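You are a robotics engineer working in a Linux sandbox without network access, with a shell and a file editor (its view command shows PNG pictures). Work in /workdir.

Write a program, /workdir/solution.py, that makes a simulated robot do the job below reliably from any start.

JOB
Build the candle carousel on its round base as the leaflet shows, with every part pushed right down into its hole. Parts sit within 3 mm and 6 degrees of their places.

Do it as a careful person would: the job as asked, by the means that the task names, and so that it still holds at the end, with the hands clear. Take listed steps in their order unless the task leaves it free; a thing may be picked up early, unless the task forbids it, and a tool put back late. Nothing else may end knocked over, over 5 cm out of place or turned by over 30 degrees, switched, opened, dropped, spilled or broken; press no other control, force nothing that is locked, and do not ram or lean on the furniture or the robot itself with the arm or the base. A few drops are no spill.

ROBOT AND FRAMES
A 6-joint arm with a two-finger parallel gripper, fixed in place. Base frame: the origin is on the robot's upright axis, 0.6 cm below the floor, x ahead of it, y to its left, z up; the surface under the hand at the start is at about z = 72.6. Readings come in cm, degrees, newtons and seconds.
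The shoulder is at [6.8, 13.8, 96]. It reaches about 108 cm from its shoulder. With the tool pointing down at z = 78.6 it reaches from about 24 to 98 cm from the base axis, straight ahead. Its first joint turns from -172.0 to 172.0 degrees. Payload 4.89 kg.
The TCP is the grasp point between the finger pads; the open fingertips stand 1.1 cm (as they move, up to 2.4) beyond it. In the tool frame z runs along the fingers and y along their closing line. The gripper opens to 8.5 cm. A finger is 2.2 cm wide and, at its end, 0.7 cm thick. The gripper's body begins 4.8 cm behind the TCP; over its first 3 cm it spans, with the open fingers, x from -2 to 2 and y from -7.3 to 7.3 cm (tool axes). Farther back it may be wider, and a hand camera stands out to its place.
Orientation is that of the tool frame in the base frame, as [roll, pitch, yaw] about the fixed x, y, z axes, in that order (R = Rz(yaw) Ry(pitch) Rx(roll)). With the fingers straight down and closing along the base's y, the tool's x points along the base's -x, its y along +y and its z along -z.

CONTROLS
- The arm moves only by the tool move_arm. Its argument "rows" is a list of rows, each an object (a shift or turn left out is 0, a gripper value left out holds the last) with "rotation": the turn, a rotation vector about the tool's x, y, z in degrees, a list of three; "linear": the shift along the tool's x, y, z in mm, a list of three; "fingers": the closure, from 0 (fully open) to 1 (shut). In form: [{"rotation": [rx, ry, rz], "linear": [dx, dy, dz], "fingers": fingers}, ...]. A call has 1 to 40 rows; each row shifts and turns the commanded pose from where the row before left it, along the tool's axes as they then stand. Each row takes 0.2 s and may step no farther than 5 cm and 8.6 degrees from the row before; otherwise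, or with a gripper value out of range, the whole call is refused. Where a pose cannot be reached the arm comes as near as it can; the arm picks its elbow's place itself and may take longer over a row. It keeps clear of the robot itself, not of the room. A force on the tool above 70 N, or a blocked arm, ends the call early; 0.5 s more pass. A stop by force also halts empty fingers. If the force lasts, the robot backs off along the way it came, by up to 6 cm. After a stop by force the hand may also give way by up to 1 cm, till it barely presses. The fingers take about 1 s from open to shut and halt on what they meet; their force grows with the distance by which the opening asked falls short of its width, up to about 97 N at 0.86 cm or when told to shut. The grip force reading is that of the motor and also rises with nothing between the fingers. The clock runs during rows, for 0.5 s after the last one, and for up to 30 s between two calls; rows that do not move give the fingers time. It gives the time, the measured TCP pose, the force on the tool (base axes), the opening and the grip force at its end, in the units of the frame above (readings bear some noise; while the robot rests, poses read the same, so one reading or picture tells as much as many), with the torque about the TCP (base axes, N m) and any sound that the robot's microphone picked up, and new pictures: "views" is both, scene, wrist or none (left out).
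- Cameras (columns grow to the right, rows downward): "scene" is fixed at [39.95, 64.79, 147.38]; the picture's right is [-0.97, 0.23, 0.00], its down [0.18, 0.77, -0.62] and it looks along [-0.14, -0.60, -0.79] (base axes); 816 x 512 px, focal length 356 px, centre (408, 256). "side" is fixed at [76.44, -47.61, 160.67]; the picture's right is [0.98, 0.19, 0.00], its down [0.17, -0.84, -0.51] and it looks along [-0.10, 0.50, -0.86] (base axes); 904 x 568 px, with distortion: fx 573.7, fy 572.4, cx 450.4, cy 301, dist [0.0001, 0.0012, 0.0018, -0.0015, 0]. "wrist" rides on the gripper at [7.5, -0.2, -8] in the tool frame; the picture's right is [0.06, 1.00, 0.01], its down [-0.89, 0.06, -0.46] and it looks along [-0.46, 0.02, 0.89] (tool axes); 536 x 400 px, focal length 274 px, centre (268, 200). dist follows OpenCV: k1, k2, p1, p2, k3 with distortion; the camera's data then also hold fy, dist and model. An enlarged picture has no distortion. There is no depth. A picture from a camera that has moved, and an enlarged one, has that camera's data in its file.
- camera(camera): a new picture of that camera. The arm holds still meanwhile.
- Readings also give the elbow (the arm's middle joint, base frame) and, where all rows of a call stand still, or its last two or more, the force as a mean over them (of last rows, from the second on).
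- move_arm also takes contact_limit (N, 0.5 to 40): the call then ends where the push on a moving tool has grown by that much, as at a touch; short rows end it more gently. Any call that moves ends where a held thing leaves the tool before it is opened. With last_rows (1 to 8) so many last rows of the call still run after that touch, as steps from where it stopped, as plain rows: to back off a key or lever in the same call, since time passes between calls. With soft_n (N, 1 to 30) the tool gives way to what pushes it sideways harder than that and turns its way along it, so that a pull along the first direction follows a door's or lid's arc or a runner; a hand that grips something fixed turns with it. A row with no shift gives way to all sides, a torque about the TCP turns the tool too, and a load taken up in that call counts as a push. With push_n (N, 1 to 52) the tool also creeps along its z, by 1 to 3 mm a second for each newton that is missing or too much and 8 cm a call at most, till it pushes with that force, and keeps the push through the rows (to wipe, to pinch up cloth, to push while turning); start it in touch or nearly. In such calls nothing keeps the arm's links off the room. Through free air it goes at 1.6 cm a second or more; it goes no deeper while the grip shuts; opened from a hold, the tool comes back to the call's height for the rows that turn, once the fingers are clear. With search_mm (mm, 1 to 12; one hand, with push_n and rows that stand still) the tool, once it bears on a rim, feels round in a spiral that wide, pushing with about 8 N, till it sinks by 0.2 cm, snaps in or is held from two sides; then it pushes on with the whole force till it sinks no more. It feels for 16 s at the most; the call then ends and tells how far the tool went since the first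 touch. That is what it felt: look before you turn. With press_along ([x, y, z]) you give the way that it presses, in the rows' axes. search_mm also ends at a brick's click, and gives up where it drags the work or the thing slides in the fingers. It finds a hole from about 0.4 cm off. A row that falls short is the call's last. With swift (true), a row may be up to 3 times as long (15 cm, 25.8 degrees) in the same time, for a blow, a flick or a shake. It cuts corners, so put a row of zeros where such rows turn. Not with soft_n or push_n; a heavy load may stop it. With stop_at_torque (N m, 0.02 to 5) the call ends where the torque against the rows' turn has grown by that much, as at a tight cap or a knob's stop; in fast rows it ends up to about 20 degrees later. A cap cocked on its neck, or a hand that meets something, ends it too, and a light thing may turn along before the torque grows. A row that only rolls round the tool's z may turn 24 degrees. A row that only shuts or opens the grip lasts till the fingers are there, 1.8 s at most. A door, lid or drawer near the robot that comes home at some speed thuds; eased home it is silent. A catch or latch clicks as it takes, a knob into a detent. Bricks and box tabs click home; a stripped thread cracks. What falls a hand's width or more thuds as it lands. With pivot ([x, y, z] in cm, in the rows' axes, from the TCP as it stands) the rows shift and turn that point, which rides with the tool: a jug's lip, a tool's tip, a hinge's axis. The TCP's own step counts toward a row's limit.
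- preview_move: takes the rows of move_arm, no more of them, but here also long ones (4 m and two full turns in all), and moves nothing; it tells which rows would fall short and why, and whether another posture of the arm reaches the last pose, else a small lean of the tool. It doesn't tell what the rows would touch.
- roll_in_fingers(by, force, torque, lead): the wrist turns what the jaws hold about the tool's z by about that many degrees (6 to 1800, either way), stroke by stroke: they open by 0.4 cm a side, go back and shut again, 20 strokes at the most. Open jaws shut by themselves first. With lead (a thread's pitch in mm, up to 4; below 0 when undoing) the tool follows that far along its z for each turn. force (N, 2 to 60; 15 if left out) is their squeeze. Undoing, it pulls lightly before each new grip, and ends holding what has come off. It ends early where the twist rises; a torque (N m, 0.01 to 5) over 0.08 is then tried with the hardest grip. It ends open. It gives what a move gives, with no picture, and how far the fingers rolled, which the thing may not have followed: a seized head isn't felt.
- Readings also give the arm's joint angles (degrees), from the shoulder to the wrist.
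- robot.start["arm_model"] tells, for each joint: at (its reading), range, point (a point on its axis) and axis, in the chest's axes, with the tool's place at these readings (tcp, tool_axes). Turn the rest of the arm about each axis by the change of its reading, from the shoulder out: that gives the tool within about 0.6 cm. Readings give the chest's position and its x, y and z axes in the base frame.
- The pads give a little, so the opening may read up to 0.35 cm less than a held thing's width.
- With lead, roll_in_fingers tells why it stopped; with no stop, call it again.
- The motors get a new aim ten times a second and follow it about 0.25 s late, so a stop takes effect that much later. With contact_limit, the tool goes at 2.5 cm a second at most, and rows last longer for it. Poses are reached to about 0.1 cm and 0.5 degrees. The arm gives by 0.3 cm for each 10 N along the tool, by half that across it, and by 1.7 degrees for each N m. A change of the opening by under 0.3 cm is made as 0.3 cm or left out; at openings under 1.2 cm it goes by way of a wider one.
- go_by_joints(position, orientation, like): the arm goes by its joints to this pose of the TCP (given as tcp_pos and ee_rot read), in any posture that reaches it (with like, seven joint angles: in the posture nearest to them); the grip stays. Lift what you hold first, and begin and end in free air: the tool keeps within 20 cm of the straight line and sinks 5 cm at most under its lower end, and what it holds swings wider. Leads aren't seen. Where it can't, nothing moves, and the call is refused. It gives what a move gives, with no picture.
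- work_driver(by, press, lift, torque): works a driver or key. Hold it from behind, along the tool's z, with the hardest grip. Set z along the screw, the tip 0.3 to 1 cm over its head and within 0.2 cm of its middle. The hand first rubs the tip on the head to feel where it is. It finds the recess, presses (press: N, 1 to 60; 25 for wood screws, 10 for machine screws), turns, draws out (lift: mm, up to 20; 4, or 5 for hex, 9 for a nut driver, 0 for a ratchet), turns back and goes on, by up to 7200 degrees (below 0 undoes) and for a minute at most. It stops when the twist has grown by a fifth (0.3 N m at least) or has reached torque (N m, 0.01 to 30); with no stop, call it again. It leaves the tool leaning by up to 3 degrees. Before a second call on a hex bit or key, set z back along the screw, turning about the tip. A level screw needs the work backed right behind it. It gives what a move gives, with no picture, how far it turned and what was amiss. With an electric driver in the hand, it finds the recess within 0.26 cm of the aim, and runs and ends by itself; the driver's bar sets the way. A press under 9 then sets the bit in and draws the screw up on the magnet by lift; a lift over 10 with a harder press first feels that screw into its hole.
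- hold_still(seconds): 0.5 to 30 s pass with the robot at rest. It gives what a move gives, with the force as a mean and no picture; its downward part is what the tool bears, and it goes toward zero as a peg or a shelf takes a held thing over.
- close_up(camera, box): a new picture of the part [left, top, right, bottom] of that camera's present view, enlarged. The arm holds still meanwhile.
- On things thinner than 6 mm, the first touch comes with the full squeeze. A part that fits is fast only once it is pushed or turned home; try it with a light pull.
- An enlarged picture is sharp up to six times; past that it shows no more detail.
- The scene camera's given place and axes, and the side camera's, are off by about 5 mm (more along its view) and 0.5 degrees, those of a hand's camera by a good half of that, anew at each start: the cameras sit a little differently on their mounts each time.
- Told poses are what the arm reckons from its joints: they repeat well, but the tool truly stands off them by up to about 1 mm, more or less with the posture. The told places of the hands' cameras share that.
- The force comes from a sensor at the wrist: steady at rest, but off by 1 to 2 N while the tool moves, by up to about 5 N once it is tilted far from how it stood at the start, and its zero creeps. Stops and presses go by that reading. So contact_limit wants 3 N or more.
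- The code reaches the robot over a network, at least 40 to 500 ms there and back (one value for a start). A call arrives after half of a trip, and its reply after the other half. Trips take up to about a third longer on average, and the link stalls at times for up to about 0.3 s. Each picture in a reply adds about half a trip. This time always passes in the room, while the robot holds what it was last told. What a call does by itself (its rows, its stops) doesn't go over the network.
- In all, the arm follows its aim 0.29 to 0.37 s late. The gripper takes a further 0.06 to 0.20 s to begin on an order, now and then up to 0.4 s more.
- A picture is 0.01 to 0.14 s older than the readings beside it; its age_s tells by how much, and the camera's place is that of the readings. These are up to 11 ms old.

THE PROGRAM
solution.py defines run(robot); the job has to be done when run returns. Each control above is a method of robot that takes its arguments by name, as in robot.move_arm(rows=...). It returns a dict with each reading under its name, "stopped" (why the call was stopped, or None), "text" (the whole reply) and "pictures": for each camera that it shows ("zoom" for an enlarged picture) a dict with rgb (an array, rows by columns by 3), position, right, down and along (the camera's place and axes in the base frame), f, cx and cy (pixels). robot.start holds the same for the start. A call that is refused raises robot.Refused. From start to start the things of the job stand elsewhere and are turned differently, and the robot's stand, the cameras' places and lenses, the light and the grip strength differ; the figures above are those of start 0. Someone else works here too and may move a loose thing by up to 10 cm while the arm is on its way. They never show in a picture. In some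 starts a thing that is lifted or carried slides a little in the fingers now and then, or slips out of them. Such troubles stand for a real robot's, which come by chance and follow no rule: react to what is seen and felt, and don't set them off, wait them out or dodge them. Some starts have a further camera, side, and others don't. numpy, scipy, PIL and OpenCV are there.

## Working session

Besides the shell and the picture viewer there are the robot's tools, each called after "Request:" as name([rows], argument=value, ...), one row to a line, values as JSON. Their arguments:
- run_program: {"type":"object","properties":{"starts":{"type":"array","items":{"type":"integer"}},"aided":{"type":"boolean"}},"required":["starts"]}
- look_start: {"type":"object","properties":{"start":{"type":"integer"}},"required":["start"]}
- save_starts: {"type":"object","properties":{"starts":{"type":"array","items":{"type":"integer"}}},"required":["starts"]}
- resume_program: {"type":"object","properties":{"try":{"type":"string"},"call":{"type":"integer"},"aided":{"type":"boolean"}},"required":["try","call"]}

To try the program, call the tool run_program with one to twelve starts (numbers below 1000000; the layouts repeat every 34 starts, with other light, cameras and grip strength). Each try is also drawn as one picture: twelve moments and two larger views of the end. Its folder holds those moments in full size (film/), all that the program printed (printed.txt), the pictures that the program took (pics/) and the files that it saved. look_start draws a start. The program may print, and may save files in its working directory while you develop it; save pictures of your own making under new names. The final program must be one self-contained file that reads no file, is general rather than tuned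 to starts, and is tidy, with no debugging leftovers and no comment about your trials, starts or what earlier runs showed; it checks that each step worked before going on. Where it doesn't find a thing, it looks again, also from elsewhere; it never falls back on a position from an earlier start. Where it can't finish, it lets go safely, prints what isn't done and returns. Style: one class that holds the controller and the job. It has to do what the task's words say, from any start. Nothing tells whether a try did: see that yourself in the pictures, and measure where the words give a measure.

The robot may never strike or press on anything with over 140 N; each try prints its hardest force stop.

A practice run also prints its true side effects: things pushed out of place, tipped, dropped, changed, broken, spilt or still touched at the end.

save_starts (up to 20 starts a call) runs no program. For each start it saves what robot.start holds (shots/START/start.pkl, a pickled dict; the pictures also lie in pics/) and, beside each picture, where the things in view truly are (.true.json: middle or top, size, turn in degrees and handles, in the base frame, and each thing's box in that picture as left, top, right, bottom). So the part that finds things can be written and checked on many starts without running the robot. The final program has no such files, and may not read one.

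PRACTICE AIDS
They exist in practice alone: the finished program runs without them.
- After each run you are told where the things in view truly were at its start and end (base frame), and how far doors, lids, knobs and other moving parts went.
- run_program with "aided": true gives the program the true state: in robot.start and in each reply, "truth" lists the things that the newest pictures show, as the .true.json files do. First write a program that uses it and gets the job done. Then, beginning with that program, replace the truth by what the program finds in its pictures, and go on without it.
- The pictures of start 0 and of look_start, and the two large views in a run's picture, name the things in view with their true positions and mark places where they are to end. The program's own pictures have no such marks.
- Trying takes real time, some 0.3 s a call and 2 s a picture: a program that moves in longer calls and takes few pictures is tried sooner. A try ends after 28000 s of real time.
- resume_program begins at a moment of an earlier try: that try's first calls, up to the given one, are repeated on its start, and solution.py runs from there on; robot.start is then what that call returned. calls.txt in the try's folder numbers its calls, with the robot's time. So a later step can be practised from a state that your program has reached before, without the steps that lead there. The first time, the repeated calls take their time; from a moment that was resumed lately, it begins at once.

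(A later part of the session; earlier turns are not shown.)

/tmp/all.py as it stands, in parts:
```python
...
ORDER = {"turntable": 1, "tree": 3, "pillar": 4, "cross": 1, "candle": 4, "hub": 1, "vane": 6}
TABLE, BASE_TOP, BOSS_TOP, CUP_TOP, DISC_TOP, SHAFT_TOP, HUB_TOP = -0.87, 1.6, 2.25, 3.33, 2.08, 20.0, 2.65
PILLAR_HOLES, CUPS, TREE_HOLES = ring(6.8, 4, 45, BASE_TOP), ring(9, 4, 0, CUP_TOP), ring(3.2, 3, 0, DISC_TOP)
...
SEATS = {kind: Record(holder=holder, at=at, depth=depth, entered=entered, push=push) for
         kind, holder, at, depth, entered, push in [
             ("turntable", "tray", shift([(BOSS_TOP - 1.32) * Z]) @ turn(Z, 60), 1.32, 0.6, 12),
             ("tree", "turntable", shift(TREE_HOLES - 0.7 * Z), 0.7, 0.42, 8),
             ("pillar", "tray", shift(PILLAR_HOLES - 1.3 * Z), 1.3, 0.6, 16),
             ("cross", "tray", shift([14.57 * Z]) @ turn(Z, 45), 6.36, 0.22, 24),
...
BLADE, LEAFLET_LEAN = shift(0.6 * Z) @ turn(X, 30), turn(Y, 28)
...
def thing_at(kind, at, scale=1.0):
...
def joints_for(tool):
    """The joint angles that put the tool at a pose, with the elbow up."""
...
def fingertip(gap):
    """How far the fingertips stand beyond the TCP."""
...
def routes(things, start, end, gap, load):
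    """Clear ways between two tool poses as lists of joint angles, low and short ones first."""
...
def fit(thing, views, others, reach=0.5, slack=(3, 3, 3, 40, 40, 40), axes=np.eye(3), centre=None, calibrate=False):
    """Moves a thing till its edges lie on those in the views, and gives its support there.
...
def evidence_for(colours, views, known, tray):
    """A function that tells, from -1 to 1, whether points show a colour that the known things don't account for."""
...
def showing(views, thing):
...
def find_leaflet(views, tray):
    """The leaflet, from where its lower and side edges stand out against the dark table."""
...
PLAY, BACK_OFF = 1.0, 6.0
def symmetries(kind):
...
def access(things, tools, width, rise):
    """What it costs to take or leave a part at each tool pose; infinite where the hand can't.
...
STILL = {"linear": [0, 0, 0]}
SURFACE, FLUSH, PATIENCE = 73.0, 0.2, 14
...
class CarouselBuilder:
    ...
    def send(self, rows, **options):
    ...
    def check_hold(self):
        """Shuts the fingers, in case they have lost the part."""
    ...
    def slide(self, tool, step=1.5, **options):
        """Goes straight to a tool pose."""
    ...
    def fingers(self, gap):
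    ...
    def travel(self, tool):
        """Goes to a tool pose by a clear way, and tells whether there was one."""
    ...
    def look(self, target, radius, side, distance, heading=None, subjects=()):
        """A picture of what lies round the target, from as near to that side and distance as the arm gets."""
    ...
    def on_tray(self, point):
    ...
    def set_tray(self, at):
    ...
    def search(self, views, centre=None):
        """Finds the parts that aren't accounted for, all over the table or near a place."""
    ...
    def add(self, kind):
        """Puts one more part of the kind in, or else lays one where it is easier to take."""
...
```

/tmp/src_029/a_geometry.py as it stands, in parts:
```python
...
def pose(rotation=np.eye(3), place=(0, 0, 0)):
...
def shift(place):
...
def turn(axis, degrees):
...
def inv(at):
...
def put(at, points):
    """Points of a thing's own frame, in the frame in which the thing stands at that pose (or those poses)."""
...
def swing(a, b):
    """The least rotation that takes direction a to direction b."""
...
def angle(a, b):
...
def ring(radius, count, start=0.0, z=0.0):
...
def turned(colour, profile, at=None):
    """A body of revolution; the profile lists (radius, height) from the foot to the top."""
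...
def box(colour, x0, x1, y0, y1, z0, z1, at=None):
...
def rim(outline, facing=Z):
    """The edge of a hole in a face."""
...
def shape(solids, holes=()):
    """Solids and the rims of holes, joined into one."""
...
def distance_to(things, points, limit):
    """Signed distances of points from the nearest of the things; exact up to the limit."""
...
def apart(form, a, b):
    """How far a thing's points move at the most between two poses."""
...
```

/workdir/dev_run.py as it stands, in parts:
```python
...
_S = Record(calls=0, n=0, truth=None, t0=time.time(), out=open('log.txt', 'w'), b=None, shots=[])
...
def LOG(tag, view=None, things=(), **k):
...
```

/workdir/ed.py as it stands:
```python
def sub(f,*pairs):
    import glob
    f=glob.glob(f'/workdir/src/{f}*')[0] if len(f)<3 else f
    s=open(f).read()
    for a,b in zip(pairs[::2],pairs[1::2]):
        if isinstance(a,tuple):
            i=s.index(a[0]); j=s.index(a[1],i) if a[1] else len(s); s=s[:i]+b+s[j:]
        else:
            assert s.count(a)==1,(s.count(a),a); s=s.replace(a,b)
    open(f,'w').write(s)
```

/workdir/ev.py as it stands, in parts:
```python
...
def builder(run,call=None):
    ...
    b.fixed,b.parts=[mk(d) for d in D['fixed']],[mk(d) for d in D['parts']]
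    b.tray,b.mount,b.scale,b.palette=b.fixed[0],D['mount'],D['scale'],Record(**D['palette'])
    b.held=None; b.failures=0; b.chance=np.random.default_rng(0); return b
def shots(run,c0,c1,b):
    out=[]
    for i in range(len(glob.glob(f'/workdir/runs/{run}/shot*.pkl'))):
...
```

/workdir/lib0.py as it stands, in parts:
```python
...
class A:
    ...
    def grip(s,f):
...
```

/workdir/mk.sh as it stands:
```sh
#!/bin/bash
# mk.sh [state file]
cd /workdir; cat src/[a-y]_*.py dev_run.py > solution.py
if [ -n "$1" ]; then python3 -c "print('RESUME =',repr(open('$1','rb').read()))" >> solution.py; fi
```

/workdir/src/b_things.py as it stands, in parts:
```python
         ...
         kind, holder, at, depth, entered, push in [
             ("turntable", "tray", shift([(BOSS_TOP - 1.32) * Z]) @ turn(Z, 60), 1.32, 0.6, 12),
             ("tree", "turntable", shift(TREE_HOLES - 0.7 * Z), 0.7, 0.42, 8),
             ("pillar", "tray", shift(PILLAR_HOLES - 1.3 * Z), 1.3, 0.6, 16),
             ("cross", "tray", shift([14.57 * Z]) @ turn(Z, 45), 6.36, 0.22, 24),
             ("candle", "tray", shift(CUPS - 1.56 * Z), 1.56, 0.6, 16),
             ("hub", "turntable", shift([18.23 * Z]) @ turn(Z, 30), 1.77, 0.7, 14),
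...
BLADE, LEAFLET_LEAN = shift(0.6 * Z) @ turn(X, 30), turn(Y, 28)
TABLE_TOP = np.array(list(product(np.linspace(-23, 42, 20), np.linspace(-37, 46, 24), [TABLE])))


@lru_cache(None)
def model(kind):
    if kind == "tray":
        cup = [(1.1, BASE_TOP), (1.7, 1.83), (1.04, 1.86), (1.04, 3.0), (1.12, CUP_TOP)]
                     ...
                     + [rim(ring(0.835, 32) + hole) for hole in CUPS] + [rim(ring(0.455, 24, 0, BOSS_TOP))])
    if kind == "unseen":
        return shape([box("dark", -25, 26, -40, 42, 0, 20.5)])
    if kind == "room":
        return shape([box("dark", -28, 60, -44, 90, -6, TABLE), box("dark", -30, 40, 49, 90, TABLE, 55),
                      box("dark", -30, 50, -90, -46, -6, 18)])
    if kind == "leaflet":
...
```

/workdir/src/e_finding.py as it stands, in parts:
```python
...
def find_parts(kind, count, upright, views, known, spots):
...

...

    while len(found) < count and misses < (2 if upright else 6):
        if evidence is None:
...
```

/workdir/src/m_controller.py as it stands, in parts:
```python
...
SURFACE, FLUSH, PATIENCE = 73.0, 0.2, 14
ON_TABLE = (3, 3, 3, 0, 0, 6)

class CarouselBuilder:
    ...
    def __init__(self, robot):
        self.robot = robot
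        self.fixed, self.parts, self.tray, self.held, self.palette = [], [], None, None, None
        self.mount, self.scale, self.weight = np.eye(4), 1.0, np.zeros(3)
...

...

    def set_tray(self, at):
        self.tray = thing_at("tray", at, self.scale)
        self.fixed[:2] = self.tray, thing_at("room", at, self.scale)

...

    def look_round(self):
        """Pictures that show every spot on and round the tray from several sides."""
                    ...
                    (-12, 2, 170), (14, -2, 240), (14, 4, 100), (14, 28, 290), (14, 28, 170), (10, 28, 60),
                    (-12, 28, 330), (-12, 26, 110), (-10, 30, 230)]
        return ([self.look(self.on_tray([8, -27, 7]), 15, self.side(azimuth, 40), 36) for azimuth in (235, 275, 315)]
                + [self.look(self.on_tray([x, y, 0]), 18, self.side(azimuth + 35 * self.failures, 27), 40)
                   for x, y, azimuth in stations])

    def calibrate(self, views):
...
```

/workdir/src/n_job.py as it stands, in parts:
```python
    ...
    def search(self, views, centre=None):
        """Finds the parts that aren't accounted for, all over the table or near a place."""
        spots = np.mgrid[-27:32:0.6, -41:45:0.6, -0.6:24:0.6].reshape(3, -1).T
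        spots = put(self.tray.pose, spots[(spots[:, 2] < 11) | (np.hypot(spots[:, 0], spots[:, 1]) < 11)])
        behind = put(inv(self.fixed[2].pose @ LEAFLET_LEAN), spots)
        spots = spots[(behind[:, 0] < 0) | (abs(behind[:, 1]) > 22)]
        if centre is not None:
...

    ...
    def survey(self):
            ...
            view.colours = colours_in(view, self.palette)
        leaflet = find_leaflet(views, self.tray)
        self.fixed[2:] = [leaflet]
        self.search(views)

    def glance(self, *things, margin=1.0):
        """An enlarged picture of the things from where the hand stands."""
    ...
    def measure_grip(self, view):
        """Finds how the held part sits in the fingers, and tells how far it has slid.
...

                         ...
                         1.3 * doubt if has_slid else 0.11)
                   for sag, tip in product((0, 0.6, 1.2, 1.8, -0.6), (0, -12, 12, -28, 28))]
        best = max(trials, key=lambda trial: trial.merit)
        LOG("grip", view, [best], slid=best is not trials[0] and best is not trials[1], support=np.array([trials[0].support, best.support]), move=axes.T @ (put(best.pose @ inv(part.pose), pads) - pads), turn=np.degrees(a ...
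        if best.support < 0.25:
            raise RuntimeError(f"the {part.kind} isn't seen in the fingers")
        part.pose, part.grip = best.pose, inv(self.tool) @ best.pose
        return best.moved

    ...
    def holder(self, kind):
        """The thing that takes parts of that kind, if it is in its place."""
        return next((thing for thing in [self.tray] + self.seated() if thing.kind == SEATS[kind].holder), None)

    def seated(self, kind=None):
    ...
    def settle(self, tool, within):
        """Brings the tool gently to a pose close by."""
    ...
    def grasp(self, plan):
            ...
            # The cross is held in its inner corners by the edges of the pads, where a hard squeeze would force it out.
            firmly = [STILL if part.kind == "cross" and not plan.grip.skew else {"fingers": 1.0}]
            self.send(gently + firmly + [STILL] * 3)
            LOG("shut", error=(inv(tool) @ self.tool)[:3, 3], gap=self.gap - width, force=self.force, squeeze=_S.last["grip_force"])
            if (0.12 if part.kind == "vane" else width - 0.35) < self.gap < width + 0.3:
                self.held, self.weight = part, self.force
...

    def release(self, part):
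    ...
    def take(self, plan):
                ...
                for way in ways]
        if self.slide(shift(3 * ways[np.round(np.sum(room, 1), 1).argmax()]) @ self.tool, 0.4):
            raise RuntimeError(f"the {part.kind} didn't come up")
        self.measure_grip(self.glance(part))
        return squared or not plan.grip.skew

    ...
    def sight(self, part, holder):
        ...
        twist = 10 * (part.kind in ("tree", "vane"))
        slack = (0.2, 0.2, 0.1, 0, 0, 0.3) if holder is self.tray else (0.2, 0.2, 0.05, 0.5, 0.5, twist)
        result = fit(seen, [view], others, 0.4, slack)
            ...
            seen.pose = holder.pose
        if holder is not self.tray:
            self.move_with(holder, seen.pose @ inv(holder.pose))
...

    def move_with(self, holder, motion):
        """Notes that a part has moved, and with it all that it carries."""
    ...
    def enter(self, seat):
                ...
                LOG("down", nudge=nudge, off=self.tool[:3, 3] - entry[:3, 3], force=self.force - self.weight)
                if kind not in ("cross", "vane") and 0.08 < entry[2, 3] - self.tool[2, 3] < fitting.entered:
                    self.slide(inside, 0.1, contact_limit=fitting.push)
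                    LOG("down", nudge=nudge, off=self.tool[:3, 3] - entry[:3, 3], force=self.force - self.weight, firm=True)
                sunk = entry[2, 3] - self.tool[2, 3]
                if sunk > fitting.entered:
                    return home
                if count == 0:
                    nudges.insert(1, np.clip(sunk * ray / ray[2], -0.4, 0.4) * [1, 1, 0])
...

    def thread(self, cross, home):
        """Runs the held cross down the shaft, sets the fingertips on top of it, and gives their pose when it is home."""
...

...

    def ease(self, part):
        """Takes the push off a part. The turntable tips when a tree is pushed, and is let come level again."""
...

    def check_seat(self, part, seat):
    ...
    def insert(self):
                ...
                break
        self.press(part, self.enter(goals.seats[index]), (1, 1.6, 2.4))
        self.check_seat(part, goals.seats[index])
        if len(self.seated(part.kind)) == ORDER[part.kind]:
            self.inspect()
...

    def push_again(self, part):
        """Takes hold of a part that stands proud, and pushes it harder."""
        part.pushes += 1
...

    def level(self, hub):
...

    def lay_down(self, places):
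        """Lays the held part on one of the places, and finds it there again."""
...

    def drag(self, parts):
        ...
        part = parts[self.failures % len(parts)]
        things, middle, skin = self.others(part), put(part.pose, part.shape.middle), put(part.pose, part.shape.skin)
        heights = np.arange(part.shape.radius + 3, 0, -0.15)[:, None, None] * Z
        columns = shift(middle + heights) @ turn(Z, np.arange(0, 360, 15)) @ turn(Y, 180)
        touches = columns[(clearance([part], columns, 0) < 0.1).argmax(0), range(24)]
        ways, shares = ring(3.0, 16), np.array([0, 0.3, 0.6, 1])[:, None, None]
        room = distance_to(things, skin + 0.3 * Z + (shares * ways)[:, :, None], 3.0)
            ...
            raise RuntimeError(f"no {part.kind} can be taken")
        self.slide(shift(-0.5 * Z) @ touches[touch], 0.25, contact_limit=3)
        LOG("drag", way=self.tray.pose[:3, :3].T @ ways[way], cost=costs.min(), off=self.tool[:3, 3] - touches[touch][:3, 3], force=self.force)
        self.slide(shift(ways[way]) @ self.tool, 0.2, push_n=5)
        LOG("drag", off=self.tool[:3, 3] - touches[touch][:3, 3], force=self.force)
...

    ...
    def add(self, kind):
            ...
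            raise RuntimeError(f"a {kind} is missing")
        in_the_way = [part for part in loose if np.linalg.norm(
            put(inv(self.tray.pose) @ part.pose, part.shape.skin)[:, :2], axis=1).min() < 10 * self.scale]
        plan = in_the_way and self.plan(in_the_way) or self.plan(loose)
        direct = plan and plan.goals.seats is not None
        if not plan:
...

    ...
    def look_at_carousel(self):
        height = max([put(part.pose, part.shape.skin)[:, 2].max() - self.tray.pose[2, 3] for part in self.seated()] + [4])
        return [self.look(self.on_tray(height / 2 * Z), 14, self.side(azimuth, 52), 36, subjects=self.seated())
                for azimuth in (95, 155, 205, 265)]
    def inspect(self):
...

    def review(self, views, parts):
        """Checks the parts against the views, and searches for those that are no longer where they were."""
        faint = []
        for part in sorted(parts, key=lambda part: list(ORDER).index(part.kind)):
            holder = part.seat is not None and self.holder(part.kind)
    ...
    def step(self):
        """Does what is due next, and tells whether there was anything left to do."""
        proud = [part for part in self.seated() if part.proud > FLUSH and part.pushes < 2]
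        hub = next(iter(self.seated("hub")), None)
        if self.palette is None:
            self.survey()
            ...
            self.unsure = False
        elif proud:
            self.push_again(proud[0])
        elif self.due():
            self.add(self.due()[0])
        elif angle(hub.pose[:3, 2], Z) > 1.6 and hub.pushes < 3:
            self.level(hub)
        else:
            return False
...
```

View /workdir/v/a.png

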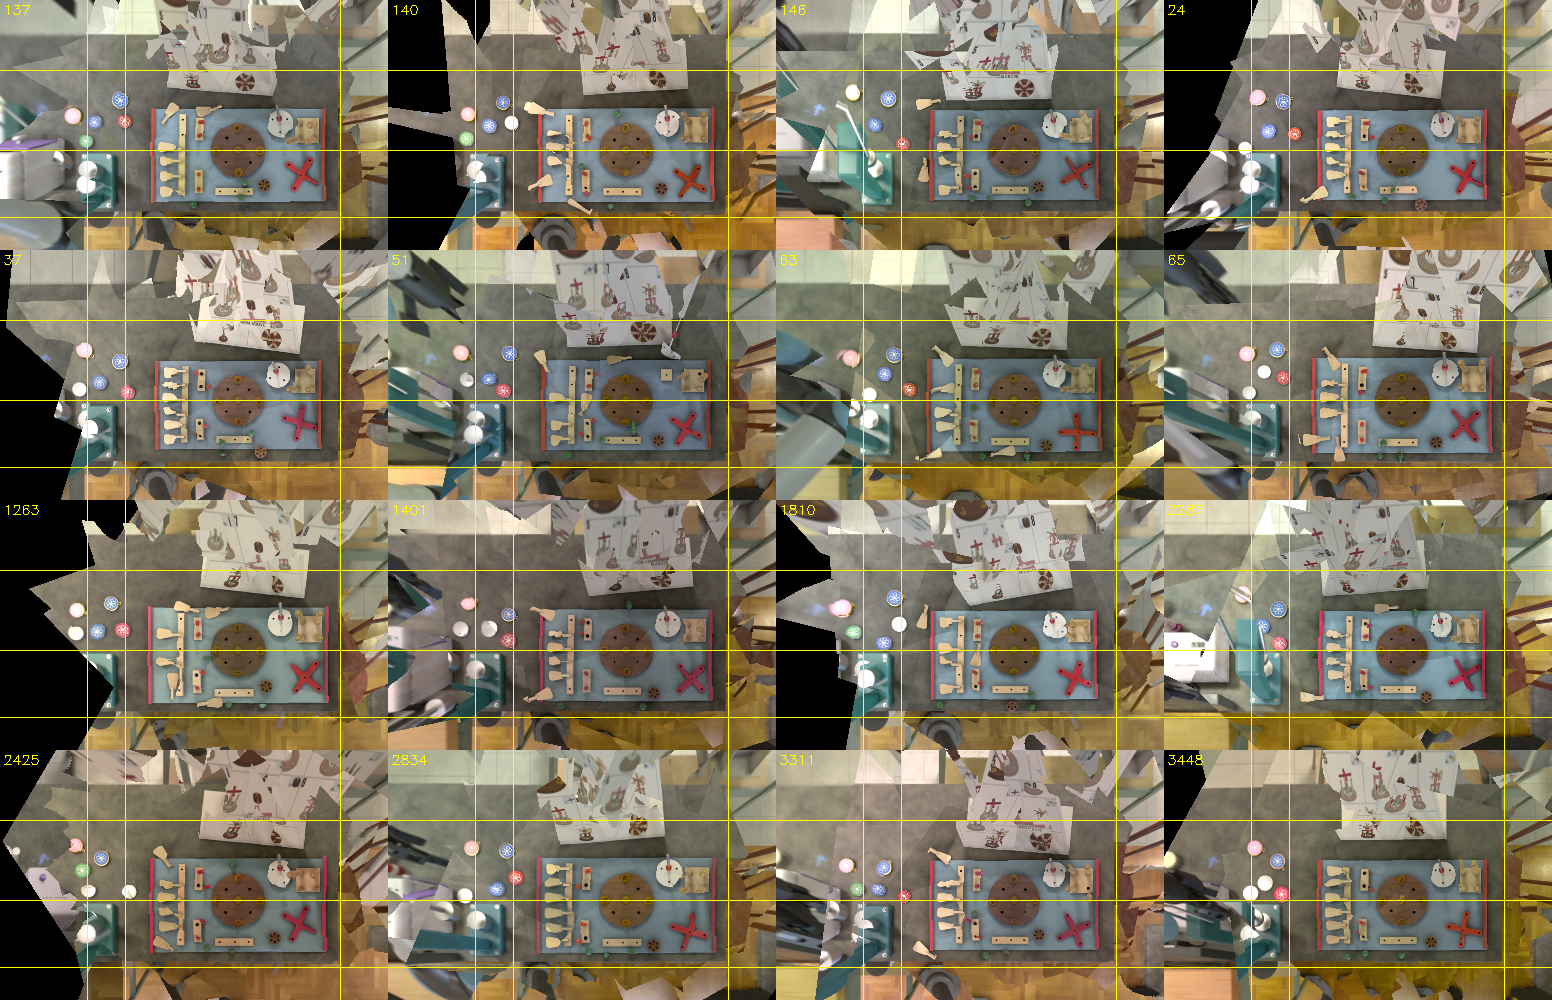

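```bash
cd /workdir && cat > e1.py <<'E'
from ed import sub
sub('b',('''    if kind == "tray":''','''    if kind == "unseen":'''),'''    if kind in ("kit", "tray", "base"):
        tray = [box("blue", -21, 17, -36.45, 36.45, TABLE, 0),
                box("red", -21, 17, 34.75, 35.9, 0, 1.58), box("red", -21, 17, -35.9, -34.75, 0, 1.58),
                box("wood", -18.1, -15.35, -6.25, 9.25, 0, 1.0), box("wood", -17.2, -8.2, 14.7, 17.7, 0, 1.4),
                box("wood", 4.3, 13.3, 14.7, 17.7, 0, 1.4), box("wood", -18.4, 14.5, 21.57, 23.95, 0, 2.2),
                box("wood", 3.4, 13.27, -33.45, -24.4, 0, 1.6), box("wood", 8.3, 12.7, -19.55, -15.2, 0, 1.6)]
        cup = [(1.1, BASE_TOP), (1.7, 1.83), (1.04, 1.86), (1.04, 3.0), (1.12, CUP_TOP)]
        base = [turned("brown", [(10.8, 0), (10.96, 0.15), (10.96, 1.45), (10.9, BASE_TOP)]),
                turned("brass", [(1.58, BASE_TOP), (1.5, BOSS_TOP)]),
                *(turned("brass", cup, shift(place)) for place in ring(9, 4))]
        holes = [rim(ring(0.66, 32) + hole) for hole in PILLAR_HOLES] + [rim(ring(0.835, 32) + hole) for hole in CUPS]
        holes.append(rim(ring(0.455, 24, 0, BOSS_TOP)))
        return shape(tray) if kind == "tray" else shape(tray + base if kind == "kit" else base, holes)
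''',
'''box("dark", -30, 40, 49, 90, TABLE, 55),
                      box("dark", -30, 50, -90, -46, -6, 18)])''','''box("dark", -30, 50, -90, -46, -6, 18),
                      box("dark", -30, 7, 49, 90, TABLE, 55), box("dark", -30, 50, 74, 90, TABLE, 55)])''',
'("turntable", "tray"','("turntable", "base"','("pillar", "tray"','("pillar", "base"','("cross", "tray"','("cross", "base"','("candle", "tray"','("candle", "base"',
'np.linspace(-37, 46, 24)','np.linspace(-37, 64, 28)')
sub('g','''@lru_cache(None)
def grips(''','''def top_of(kind, scale):
    """Where the fingertips can push on a part from above, and their opening for that."""
    place, gap = {"turntable": (SHAFT_TOP * Z, 0.05), "tree": (3.9 * Z, 1.5), "pillar": (14.3 * Z, 1.0),
                  "cross": (0.97 * Z, 1.45), "candle": (7.85 * Z, 0.65), "hub": (HUB_TOP * Z, 2.2),
                  "vane": ([0.5, 0, 1.185], 0.05)}[kind]
    return np.multiply(place, scale), gap * scale


def pushes(tip, gap, leans):
    """Tool poses with the fingertips at a point, leaning by so many degrees to all sides."""
    azimuth, lean, roll = np.array(list(product(range(0, 360, 15), leans, range(0, 360, 45)))).T
    return shift(tip) @ turn(Z, azimuth) @ turn(Y, 180 - lean) @ turn(Z, roll) @ shift(-fingertip(gap) * Z)


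@lru_cache(None)
def grips(''')
sub('e','(2 if upright else 6)','(2 if upright else 8)')
sub('m','self.fixed, self.parts, self.tray, self.held, self.palette = [], [], None, None, None','''self.fixed, self.parts = [], []
        self.tray = self.base = self.leaflet = self.held = self.palette = None''',
'''    def set_tray(self, at):
        self.tray = thing_at("tray", at, self.scale)''','''    def set_tray(self, at, kind="kit"):
        """Notes where the tray is. The kit is the tray together with the base."""
        self.tray = thing_at(kind, at, self.scale)''',
'''(-10, 30, 230)]
''','''(-10, 30, 230)]
        if self.searching_widely():
            stations += [(12, 48, 270), (14, 50, 330), (28, 48, 240), (28, 40, 170), (30, 30, 120), (-4, 40, 280),
                         (28, -32, 180), (28, -32, 250)]
''',
'''    def look_round(self):''','''    def searching_widely(self):
        return self.failures > 0 and len(self.parts) < sum(ORDER.values())

    def look_round(self):''')
sub('n',('''        spots = np.mgrid''','''        spots = spots[(behind'''),'''        x, y, z = spots = np.mgrid[-27:44:0.6, -41:64:0.6, -0.6:24:0.6].reshape(3, -1)
        likely = (x < 32) & (y < 45) & ((z < 11) | (np.hypot(x, y) < 11))
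        spots = put(self.tray.pose, spots.T[likely | (x > 1) & (z < 4) & (self.searching_widely() or centre is not None)])
        behind = put(inv(self.leaflet.pose @ LEAFLET_LEAN), spots)
''',
'''        leaflet = find_leaflet(views, self.tray)
        self.fixed[2:] = [leaflet]
''','''        self.leaflet, self.base = find_leaflet(views, self.tray), thing_at("base", self.tray.pose, self.scale)
        self.set_tray(self.tray.pose, "tray")
        self.fixed[2:] = self.leaflet, self.base
''',
'''                   for sag, tip in product((0, 0.6, 1.2, 1.8, -0.6), (0, -12, 12, -28, 28))]
''','''                   for sag, tip in [*product((0, 0.6, 1.2, 1.8, -0.6), (0, -12, 12, -28, 28)),
                                    *product((-1.8, -1.2, 2.4, 3), [0])]]
''',
'''        if best.support < 0.25:
''','''        if best.support < 0.25:
            self.check_hold()
''',
'[self.tray] + self.seated()','[self.base] + self.seated()',
'''            firmly = [STILL if part.kind == "cross" and not plan.grip.skew else {"fingers": 1.0}]
            self.send(gently + firmly + [STILL] * 3)
''','''            lightly = part.kind == "cross" and not plan.grip.skew
            self.send(gently + [STILL if lightly else {"fingers": 1.0}] + [STILL] * 5)
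''',
'''if (0.12 if part.kind == "vane" else width - 0.35) <''','''if (0.12 if part.kind == "vane" else width - (0.17 if lightly else 0.35)) <''',
'''        if self.slide(shift(3 * ways[np.round(np.sum(room, 1), 1).argmax()]) @ self.tool, 0.4):
            raise RuntimeError(f"the {part.kind} didn't come up")
        self.measure_grip(self.glance(part))
''','''        for lift in (3, 2):
            if self.slide(shift(lift * ways[np.round(np.sum(room, 1), 1).argmax()]) @ self.tool, 0.4):
                raise RuntimeError(f"the {part.kind} didn't come up")
            if self.measure_grip(self.glance(part)) < 1.0:
                break
''',
'0.3) if holder is self.tray else','0.3) if holder is self.base else',
'if holder is not self.tray:','if holder is not self.base:',
('''                if kind not in ("cross", "vane") and 0.08''','''                if count == 0:'''),'''                sunk = entry[2, 3] - self.tool[2, 3]
                if sunk > fitting.entered or sunk > 0.08 and self.fits_tightly(entry, inside):
                    return home
''',
('''    def thread(self, cross, home):''','''    def ease(self, part):'''),'''    def fits_tightly(self, entry, inside):
        """Whether the held part has stopped in a tight hole, where it yields to a push and resists a pull, or on the rim."""
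        fitting, touch = SEATS[self.held.kind], self.tool[2, 3]
        if self.held.kind in ("cross", "vane"):
            return False
        self.slide(inside, 0.1, contact_limit=fitting.push)
        LOG("down", off=self.tool[:3, 3] - entry[:3, 3], force=self.force - self.weight, firm=True)
        if entry[2, 3] - self.tool[2, 3] > (0.35 if self.tool[2, 3] < touch - 0.17 else fitting.entered):
            return True
        pushed = self.tool
        self.slide(shift((0.3 + 0.03 * max(self.force[2] - self.weight[2], 0)) * Z) @ pushed, 0.15)
        self.send([STILL] * 4)
        LOG("NOTE", pull=self.force - self.weight)
        if self.force[2] > self.weight[2] - 1.2:
            return False
        self.slide(pushed, 0.15)
        return True

    def thread(self, cross, home):
        """Runs the held cross down the shaft as far as the light grip takes it, and lets go."""
        self.fingers(cross.width - 0.65)
        for rise in (4.5, 2, 0):
            if self.tool[2, 3] > home[2, 3] + rise - 0.3:
                met = self.slide(shift(rise * Z) @ home, 0.4, contact_limit=24)
                LOG("push", off=self.tool[:3, 3] - home[:3, 3], force=self.force - self.weight, gap=self.gap, squeeze=_S.last["grip_force"])
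                if self.measure_grip(self.glance(cross)) > 0.6 or met:
                    break
        self.ease(cross)
        self.release(cross)

    def press(self, part, home, shares):
        """Pushes a part till the tool is home, with growing shares of the part's usual push."""
        for share in shares:
            for _ in range(6):
                height, push = self.tool[2, 3], min(SEATS[part.kind].push * share, 52)
                self.send([STILL] * 5, push_n=push, press_along=(-self.tool[2, :3]).tolist())
                LOG("push", off=self.tool[:3, 3] - home[:3, 3], force=self.force - self.weight)
                if self.tool[2, 3] > height - 0.05 or self.tool[2, 3] < home[2, 3] - 0.2:
                    break
            if self.tool[2, 3] < home[2, 3] + 0.12:
                break
        self.ease(part)

    def push_on_top(self, part, seat, shares):
        """Pushes a part that stands in its hole down and straight, with the fingertips on top of it."""
        (place, gap), home = top_of(part.kind, self.scale), self.holder(part.kind).pose @ seat
        above = [part]
        if part.kind == "hub" and self.seated("vane"):
            place, above = place + 1.185 * self.scale * Z, above + self.seated("vane")
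        upright = pose(swing(part.pose[:3, 2], Z)[:3, :3] @ part.pose[:3, :3], put(part.pose, place))
        tools = upright @ pushes(0 * Z, gap, (0,) if part.kind in ("cross", "hub") else (0, 12, 25))
        costs = access(self.others(*above), shift(0.3 * Z) @ tools, gap - PLAY, 4.0) + angle(tools[:, :3, 2], -Z) / 10
        costs += np.min([angle(tools[:, :3, 0], way) for way in (upright @ symmetries(part.kind))[:, :3, 0]], 0) / 10
        touch = tools[costs.argmin()]
        self.fingers(gap)
        if part.kind == "cross":
            touch, last = self.over_shaft(upright, gap), home @ shift(place) @ inv(upright)
        elif np.isfinite(costs.min()) and self.travel(shift(4 * Z) @ touch):
            last = shift(-part.proud * Z)
        else:
            return
        self.settle(shift(1.5 * Z) @ touch, 0.1)
        self.send([STILL] * 2)
        self.weight = self.force
        self.slide(shift(-0.1 * Z) @ touch, 0.3, contact_limit=5)
        self.slide(shift(-0.1 * Z) @ last @ touch, 0.4, contact_limit=SEATS[part.kind].push)
        self.press(part, last @ touch, shares)
        self.slide(shift(BACK_OFF * Z) @ self.tool, 0.4)

    def over_shaft(self, top, gap):
        """Brings the fingers to both sides of the shaft, and gives their pose at the top of the cross."""
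        tools = top @ pushes(0 * Z, gap, (0,))
        costs = np.abs(joints_for(tools) - joints_for(self.tool)).max(1) / 10 + access(self.fixed, tools, gap, 8.0)
        touch = tools[costs.argmin()]
        if np.linalg.norm((touch - self.tool)[:2, 3]) > 1 and not self.travel(shift(8 * Z) @ touch):
            raise RuntimeError("there is no clear way to the cross")
        self.settle(shift((self.tool[2, 3] - touch[2, 3]) * Z) @ touch, 0.1)
        return touch

''',
'''        self.press(part, self.enter(goals.seats[index]), (1, 1.6, 2.4))
        self.check_seat(part, goals.seats[index])
''','''        seat = goals.seats[index]
        home = self.enter(seat)
        if part.kind == "cross":
            self.thread(part, home)
            self.push_on_top(part, seat, FIRST_PUSHES)
        else:
            self.press(part, home, FIRST_PUSHES)
            self.release(part)
        self.check_seat(part, seat)
''',
('''        """Takes hold of a part that stands proud''','''    def lay_down('''),'''        """Pushes a part that stands proud harder, or straightens the hub that the pushes on single vanes have cocked."""
        part.pushes += 1
        self.push_on_top(part, part.seat, HARDER_PUSHES if part.proud > FLUSH else FIRST_PUSHES[:1])
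        self.inspect()

''',
('''        things, middle, skin = self.others(part)''','''        ways, shares = ring'''),'''        things, middle, skin = self.others(part), put(part.pose, part.shape.middle), put(part.pose, part.shape.skin)
        column = middle + np.arange(part.shape.radius, -0.1, -0.1)[:, None] * Z
        touches = pushes(column[(distance_to([part], column, 1.0) < 0.7).argmax()] - 0.4 * Z, 0, (0, 25, 50))
''',
'''        self.slide(shift(-0.5 * Z) @ touches[touch]''','''        self.slide(shift(-1.0 * Z) @ touches[touch]''',
'''0.2, push_n=5)''','''0.2, push_n=5, press_along=(-self.tool[2, :3]).tolist())''',
'''        in_the_way = [part for part in loose if np.linalg.norm(
            put(inv(self.tray.pose) @ part.pose, part.shape.skin)[:, :2], axis=1).min() < 10 * self.scale]
        plan = in_the_way and self.plan(in_the_way) or self.plan(loose)
''','''        for radius in (10, 18, np.inf):
            # What lies on or by the base goes first, as the growing carousel will shut it in.
            near = [part for part in loose if np.linalg.norm(
                put(inv(self.base.pose) @ part.pose, part.shape.skin)[:, :2], axis=1).min() < radius * self.scale]
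            plan = near and self.plan(near)
            if plan:
                break
''',
'''self.look(self.on_tray(height / 2 * Z), 14''','''self.look(put(self.base.pose, height / 2 * Z), 14''',
'''    def review(self, views, parts):
        """Checks the parts against the views, and searches for those that are no longer where they were."""
        faint = []
''','''    def find_base(self, views):
        """Notes where the base now stands, as it lies loose on the tray."""
        views, others = showing(views, self.base)[-8:], self.others(self.base)

        def tried(start, reach):
            trial = thing_at("base", start, self.scale)
            trial.support = fit(trial, views, others, reach, (3, 3, 0, 0, 0, 20)).support
            return trial

        trials = [tried(self.base.pose, 0.5)]
        if trials[0].support < 0.45:
            evidence = evidence_for({"brown"}, views, [self.tray], self.tray)
            starts = self.base.pose @ shift(np.mgrid[-12:12.5:0.5, -12:12.5:0.5, :1].reshape(3, -1).T)
            inner, outer = (evidence("brown", put(starts, ring(radius, 36, 0, BASE_TOP) * self.scale)) for radius in (10.3, 12))
            trials += [tried(start @ turn(Z, yaw), 1.5) for start in (self.base.pose, starts[(inner - outer).sum(1).argmax()])
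                       for yaw in range(-40, 50, 10)]
        best = max(trials, key=lambda trial: trial.support)
        LOG("review", kind="base", support=best.support, first=trials[0].support, moved=apart(best.shape, best.pose, self.base.pose))
        if best.support > 0.33 and apart(best.shape, best.pose, self.base.pose) > 0.15:
            self.move_with(self.base, best.pose @ inv(self.base.pose))

    def review(self, views, parts):
        """Checks the parts against the views, and searches for those that are no longer where they were."""
        self.find_base(views)
        faint = []
''',
('''        proud = [part for part in self.seated() if part.proud > FLUSH''','''        if self.palette is None:'''),'''        amiss = [part for part in self.seated() if part.pushes < 3 and (
            part.proud > FLUSH or part.kind == "hub" and not self.due() and angle(part.pose[:3, 2], Z) > 1.6)]
''',
'''        elif proud:
            self.push_again(proud[0])''','''        elif amiss:
            self.push_again(amiss[0])''',
'''        elif angle(hub.pose[:3, 2], Z) > 1.6 and hub.pushes < 3:
            self.level(hub)
''','')
sub('m','ON_TABLE = (3, 3, 3, 0, 0, 6)','FIRST_PUSHES, HARDER_PUSHES = (1, 1.6, 2.4), (1.6, 2.4, 3.2)\nON_TABLE = (3, 3, 3, 0, 0, 6)')
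sub('/workdir/dev_run.py',"""Record(**D['palette'])
""","""Record(**D['palette'])
        if len(b.fixed) < 4: b.fixed.append(thing_at('base', b.tray.pose, b.scale))
        b.leaflet, b.base = b.fixed[2:]
""")
sub('/workdir/ev.py',"""    b.held=None;""","""    if len(b.fixed) < 4: b.fixed.append(thing_at('base', b.tray.pose, b.scale))
    b.leaflet, b.base = b.fixed[2:]
    b.held=None;""")
E
python3 e1.py && grep -n 'self.tray\b' src/n_job.py | cut -c1-170; sed -n '/^def swing/,/^def angle/p' src/a_geometry.py
```

```text
13:        spots = put(self.tray.pose, spots.T[likely | (x > 1) & (z < 4) & (self.searching_widely() or centre is not None)])
32:            places += list(self.tray.pose @ shift((RACK_HOLES - SEATS[kind].depth * Z) * self.scale))
40:        self.palette = palette_of(views, self.tray)
43:        self.leaflet, self.base = find_leaflet(views, self.tray), thing_at("base", self.tray.pose, self.scale)
44:        self.set_tray(self.tray.pose, "tray")
102:        toward = (inv(self.tray.pose) @ poses)[:, 0, 3]
107:        places, onward = resting_places(part.kind, self.others(part), self.tray), 3.0
175:        room = [clearance(self.others(self.tray), shift(np.outer([1, 2, 3], way)) @ self.tool, self.gap, self.load(), 0.1)
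405:        outward = np.maximum(-20 - put(inv(self.tray.pose), skin + ways[:, None])[..., 0].min(1), 0)
414:        LOG("drag", way=self.tray.pose[:3, :3].T @ ways[way], cost=costs.min(), off=self.tool[:3, 3] - touches[touch][:3, 3], force=self.force)
421:        spot = np.r_[put(part.pose, part.shape.middle)[:2], self.tray.pose[2, 3]]
456:        height = max([put(part.pose, part.shape.skin)[:, 2].max() - self.tray.pose[2, 3] for part in self.seated()] + [4])
477:            evidence = evidence_for({"brown"}, views, [self.tray], self.tray)
583:                self.carry(resting_places(self.held.kind, self.others(), self.tray))
586:            if self.tray:
def swing(a, b):
    """The least rotation that takes direction a to direction b."""
    a, b = unit(a), unit(b)
    axis = np.cross(a, b)
    return pose(spin(unit(axis) * np.arctan2(np.linalg.norm(axis, axis=-1), np.sum(a * b, -1))[..., None]))


def angle(a, b):
```

```bash
cd /workdir && cat > e1.py <<'E'
from ed import sub
sub('n',('''    def thread(self, cross, home):''','''    def press('''),'''    def thread(self, cross, home):
        """Runs the held cross down the shaft as far as the light grip takes it, and lets go."""
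        cross.pinch = 0.0
        try:
            self.fingers(cross.width - 0.65)
            for rise in (4.5, 2, 0):
                if self.tool[2, 3] > home[2, 3] + rise - 0.3:
                    met = self.slide(shift(rise * Z) @ home, 0.4, contact_limit=24)
                    LOG("push", off=self.tool[:3, 3] - home[:3, 3], force=self.force - self.weight, gap=self.gap, squeeze=_S.last["grip_force"])
                    if self.measure_grip(self.glance(cross)) > 0.6 or met:
                        break
            self.ease(cross)
        finally:
            self.release(cross)

''',
('''        (place, gap), home = top_of''','''    def ease('''),'''        place, gap = top_of(part.kind, self.scale)
        if part.kind == "hub" and self.seated("vane"):
            place = place + top_of("vane", self.scale)[0] * Z
        top = pose((swing(part.pose[:3, 2], Z) @ part.pose)[:3, :3], put(part.pose, place))
        tools = top @ pushes(0 * Z, gap, (0,) if part.kind in ("cross", "hub") else (0, 12, 25))
        askew = 90 - abs(angle(tools[:, None, :3, 0], (top @ symmetries(part.kind))[:, :3, 0]) - 90).max(1)
        costs = (access(self.others(), shift(0.6 * Z) @ tools, gap, BACK_OFF) + (angle(tools[:, :3, 2], -Z) + askew) / 10
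                 + np.abs(joints_for(tools) - joints_for(self.tool)).max(1) / 100)
        touch = tools[costs.argmin()]
        home = shift(-part.proud * Z) @ touch
        if part.kind == "cross":
            home = self.base.pose @ seat @ shift(place) @ inv(top) @ touch
        self.fingers(gap)
        LOG("NOTE", top=costs.min(), down=(touch - home)[2, 3])
        if np.isfinite(costs.min()) and self.travel(shift(BACK_OFF * Z) @ touch):
            self.settle(shift(2 * Z) @ touch, 0.08)
            self.weigh()
            self.slide(shift(-0.1 * Z) @ touch, 0.3, contact_limit=5)
            self.slide(shift(-0.1 * Z) @ home, 0.4, contact_limit=SEATS[part.kind].push)
            self.press(part, home, shares)
            self.slide(shift(BACK_OFF * Z) @ self.tool, 0.4)

''',
'''                self.send([STILL] * 2)
                self.weight, inside = self.force, shift(''','''                self.weigh()
                inside = shift(''',
'self.others(self.tray), shift(np.outer','self.others(self.tray, self.base), shift(np.outer',
'''        ways, shares = ring(3.0, 16)''','''        reach = access(things, touches, 0, 3.0)
        touches, reach = touches[np.argsort(reach)[:24]], np.sort(reach)[:24]
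        ways, shares = ring(3.0, 16)''',
'''(access(things, touches, 0, 3.0) / 10 - 20 * squeeze
                 + (outward''','''reach / 10 - 20 * squeeze + ((outward''',
'''        elif self.held:
            if self.failures''','''        elif self.held:
            self.slide(shift((SEATS[self.held.kind].depth + 1) * Z) @ self.tool, 0.4, contact_limit=8)
            if self.failures''')
sub('m','''    def others(self''','''    def weigh(self):
        """Notes the force that is read with nothing in touch."""
        self.send([STILL] * 2)
        self.weight = self.force

    def others(self''')
sub('g','"pillar": (14.3 * Z, 1.0)','"pillar": (14.3 * Z, 1.15)')
E
python3 e1.py && cat > t1.py <<'E'
from ev import *
def LOG(tag,*a,**k): print('  ',tag,k)
run='031_start2425'
fs=sorted(int(f.split('state')[-1][:-4]) for f in glob.glob(f'runs/{run}/state*.pkl'))
done=set()
for f in fs[2:]:
    b=builder(run,f); b.tool=b.base.pose@shift(30*Z)@turn(Y,180); b.gap=3
    b.fingers=lambda g:setattr(b,'gap',g)
    b.travel=lambda t:print('   lean',angle(t[:3,2],-Z).round(), next(routes(b.others(),b.tool,t,b.gap,None),None) is not None)
    for k in ORDER:
        if len(b.seated(k))==ORDER[k] and k not in done:
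            done.add(k)
            for p in b.seated(k)[:4]: print(k,end=''); b.push_on_top(p,p.seat,(1,))
b=builder('031_start1263',492); b.tool=b.base.pose@shift(30*Z)@turn(Y,180)
v=[p for p in b.parts if p.seat is None and (inv(b.tray.pose)@p.pose)[0,3]>15 and (inv(b.tray.pose)@p.pose)[1,3]<10]
p=b.plan(v); print(p and (p.cost,p.goals.seats is not None))
for run,c0,c1 in(('031_start374',631,697),('031_start2287',274,340),('031_start1810',335,401)):
    b=builder(run,c0); b.set_tray(b.tray.pose,'tray'); b.parts=[p for p in b.parts if p.seat is None]; b.find_base(shots(run,c0,c1,b)); print((inv(b.tray.pose)@b.base.pose)[:2])
b=builder('031_start1401',840); b.failures=1; b.set_tray(b.tray.pose,'tray'); t=time.time(); b.search(shots('031_start1401',765,840,b)); print(len(b.parts),time.time()-t,(inv(b.tray.pose)@b.parts[-1].pose)[:3,3]); p=b.plan(b.parts[-1:]); print(p and p.cost)
E
OMP_NUM_THREADS=1 python3 t1.py 2>&1 | sed 's/np.float64//g' | paste -sd' ' | sed 's/\([0-9]\.[0-9][0-9]\)[0-9]*/\1/g;s/  */ /g' | fold -w 220
```

```text
turntable lean 0.0 True tree lean 12.0 True tree lean 12.0 True tree lean 25.0 True pillar lean 0.0 True pillar lean 0.0 True pillar lean 0.0 True pillar lean 0.0 True cross lean 0.0 True candle lean 0.0 True candle lean
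 0.0 True candle lean 0.0 True candle lean 0.0 True hub lean 0.0 True vane lean 0.0 True vane lean 0.0 True vane lean 0.0 True vane lean 0.0 True ((11.88), False) [[ 0.96 0.27 0. 0.19] [-0.27 0.96 0. 3.56]] [[ 1. 0.00 0.
 1.42] [-0.00 1. 0. 1.33]] [[ 1. -0.01 0. 0.69] [ 0.01 1. 0. -1.12]] 20 14.58 [ 8.26 41.36 0.49] 8.92
```

```bash
cd /workdir && ./mk.sh && python3 -c "print([34*k+l for k,l in zip((13,29,43,59,61),(18,19,20,21,22))])"
```

```text
[460, 1005, 1482, 2027, 2096]
```

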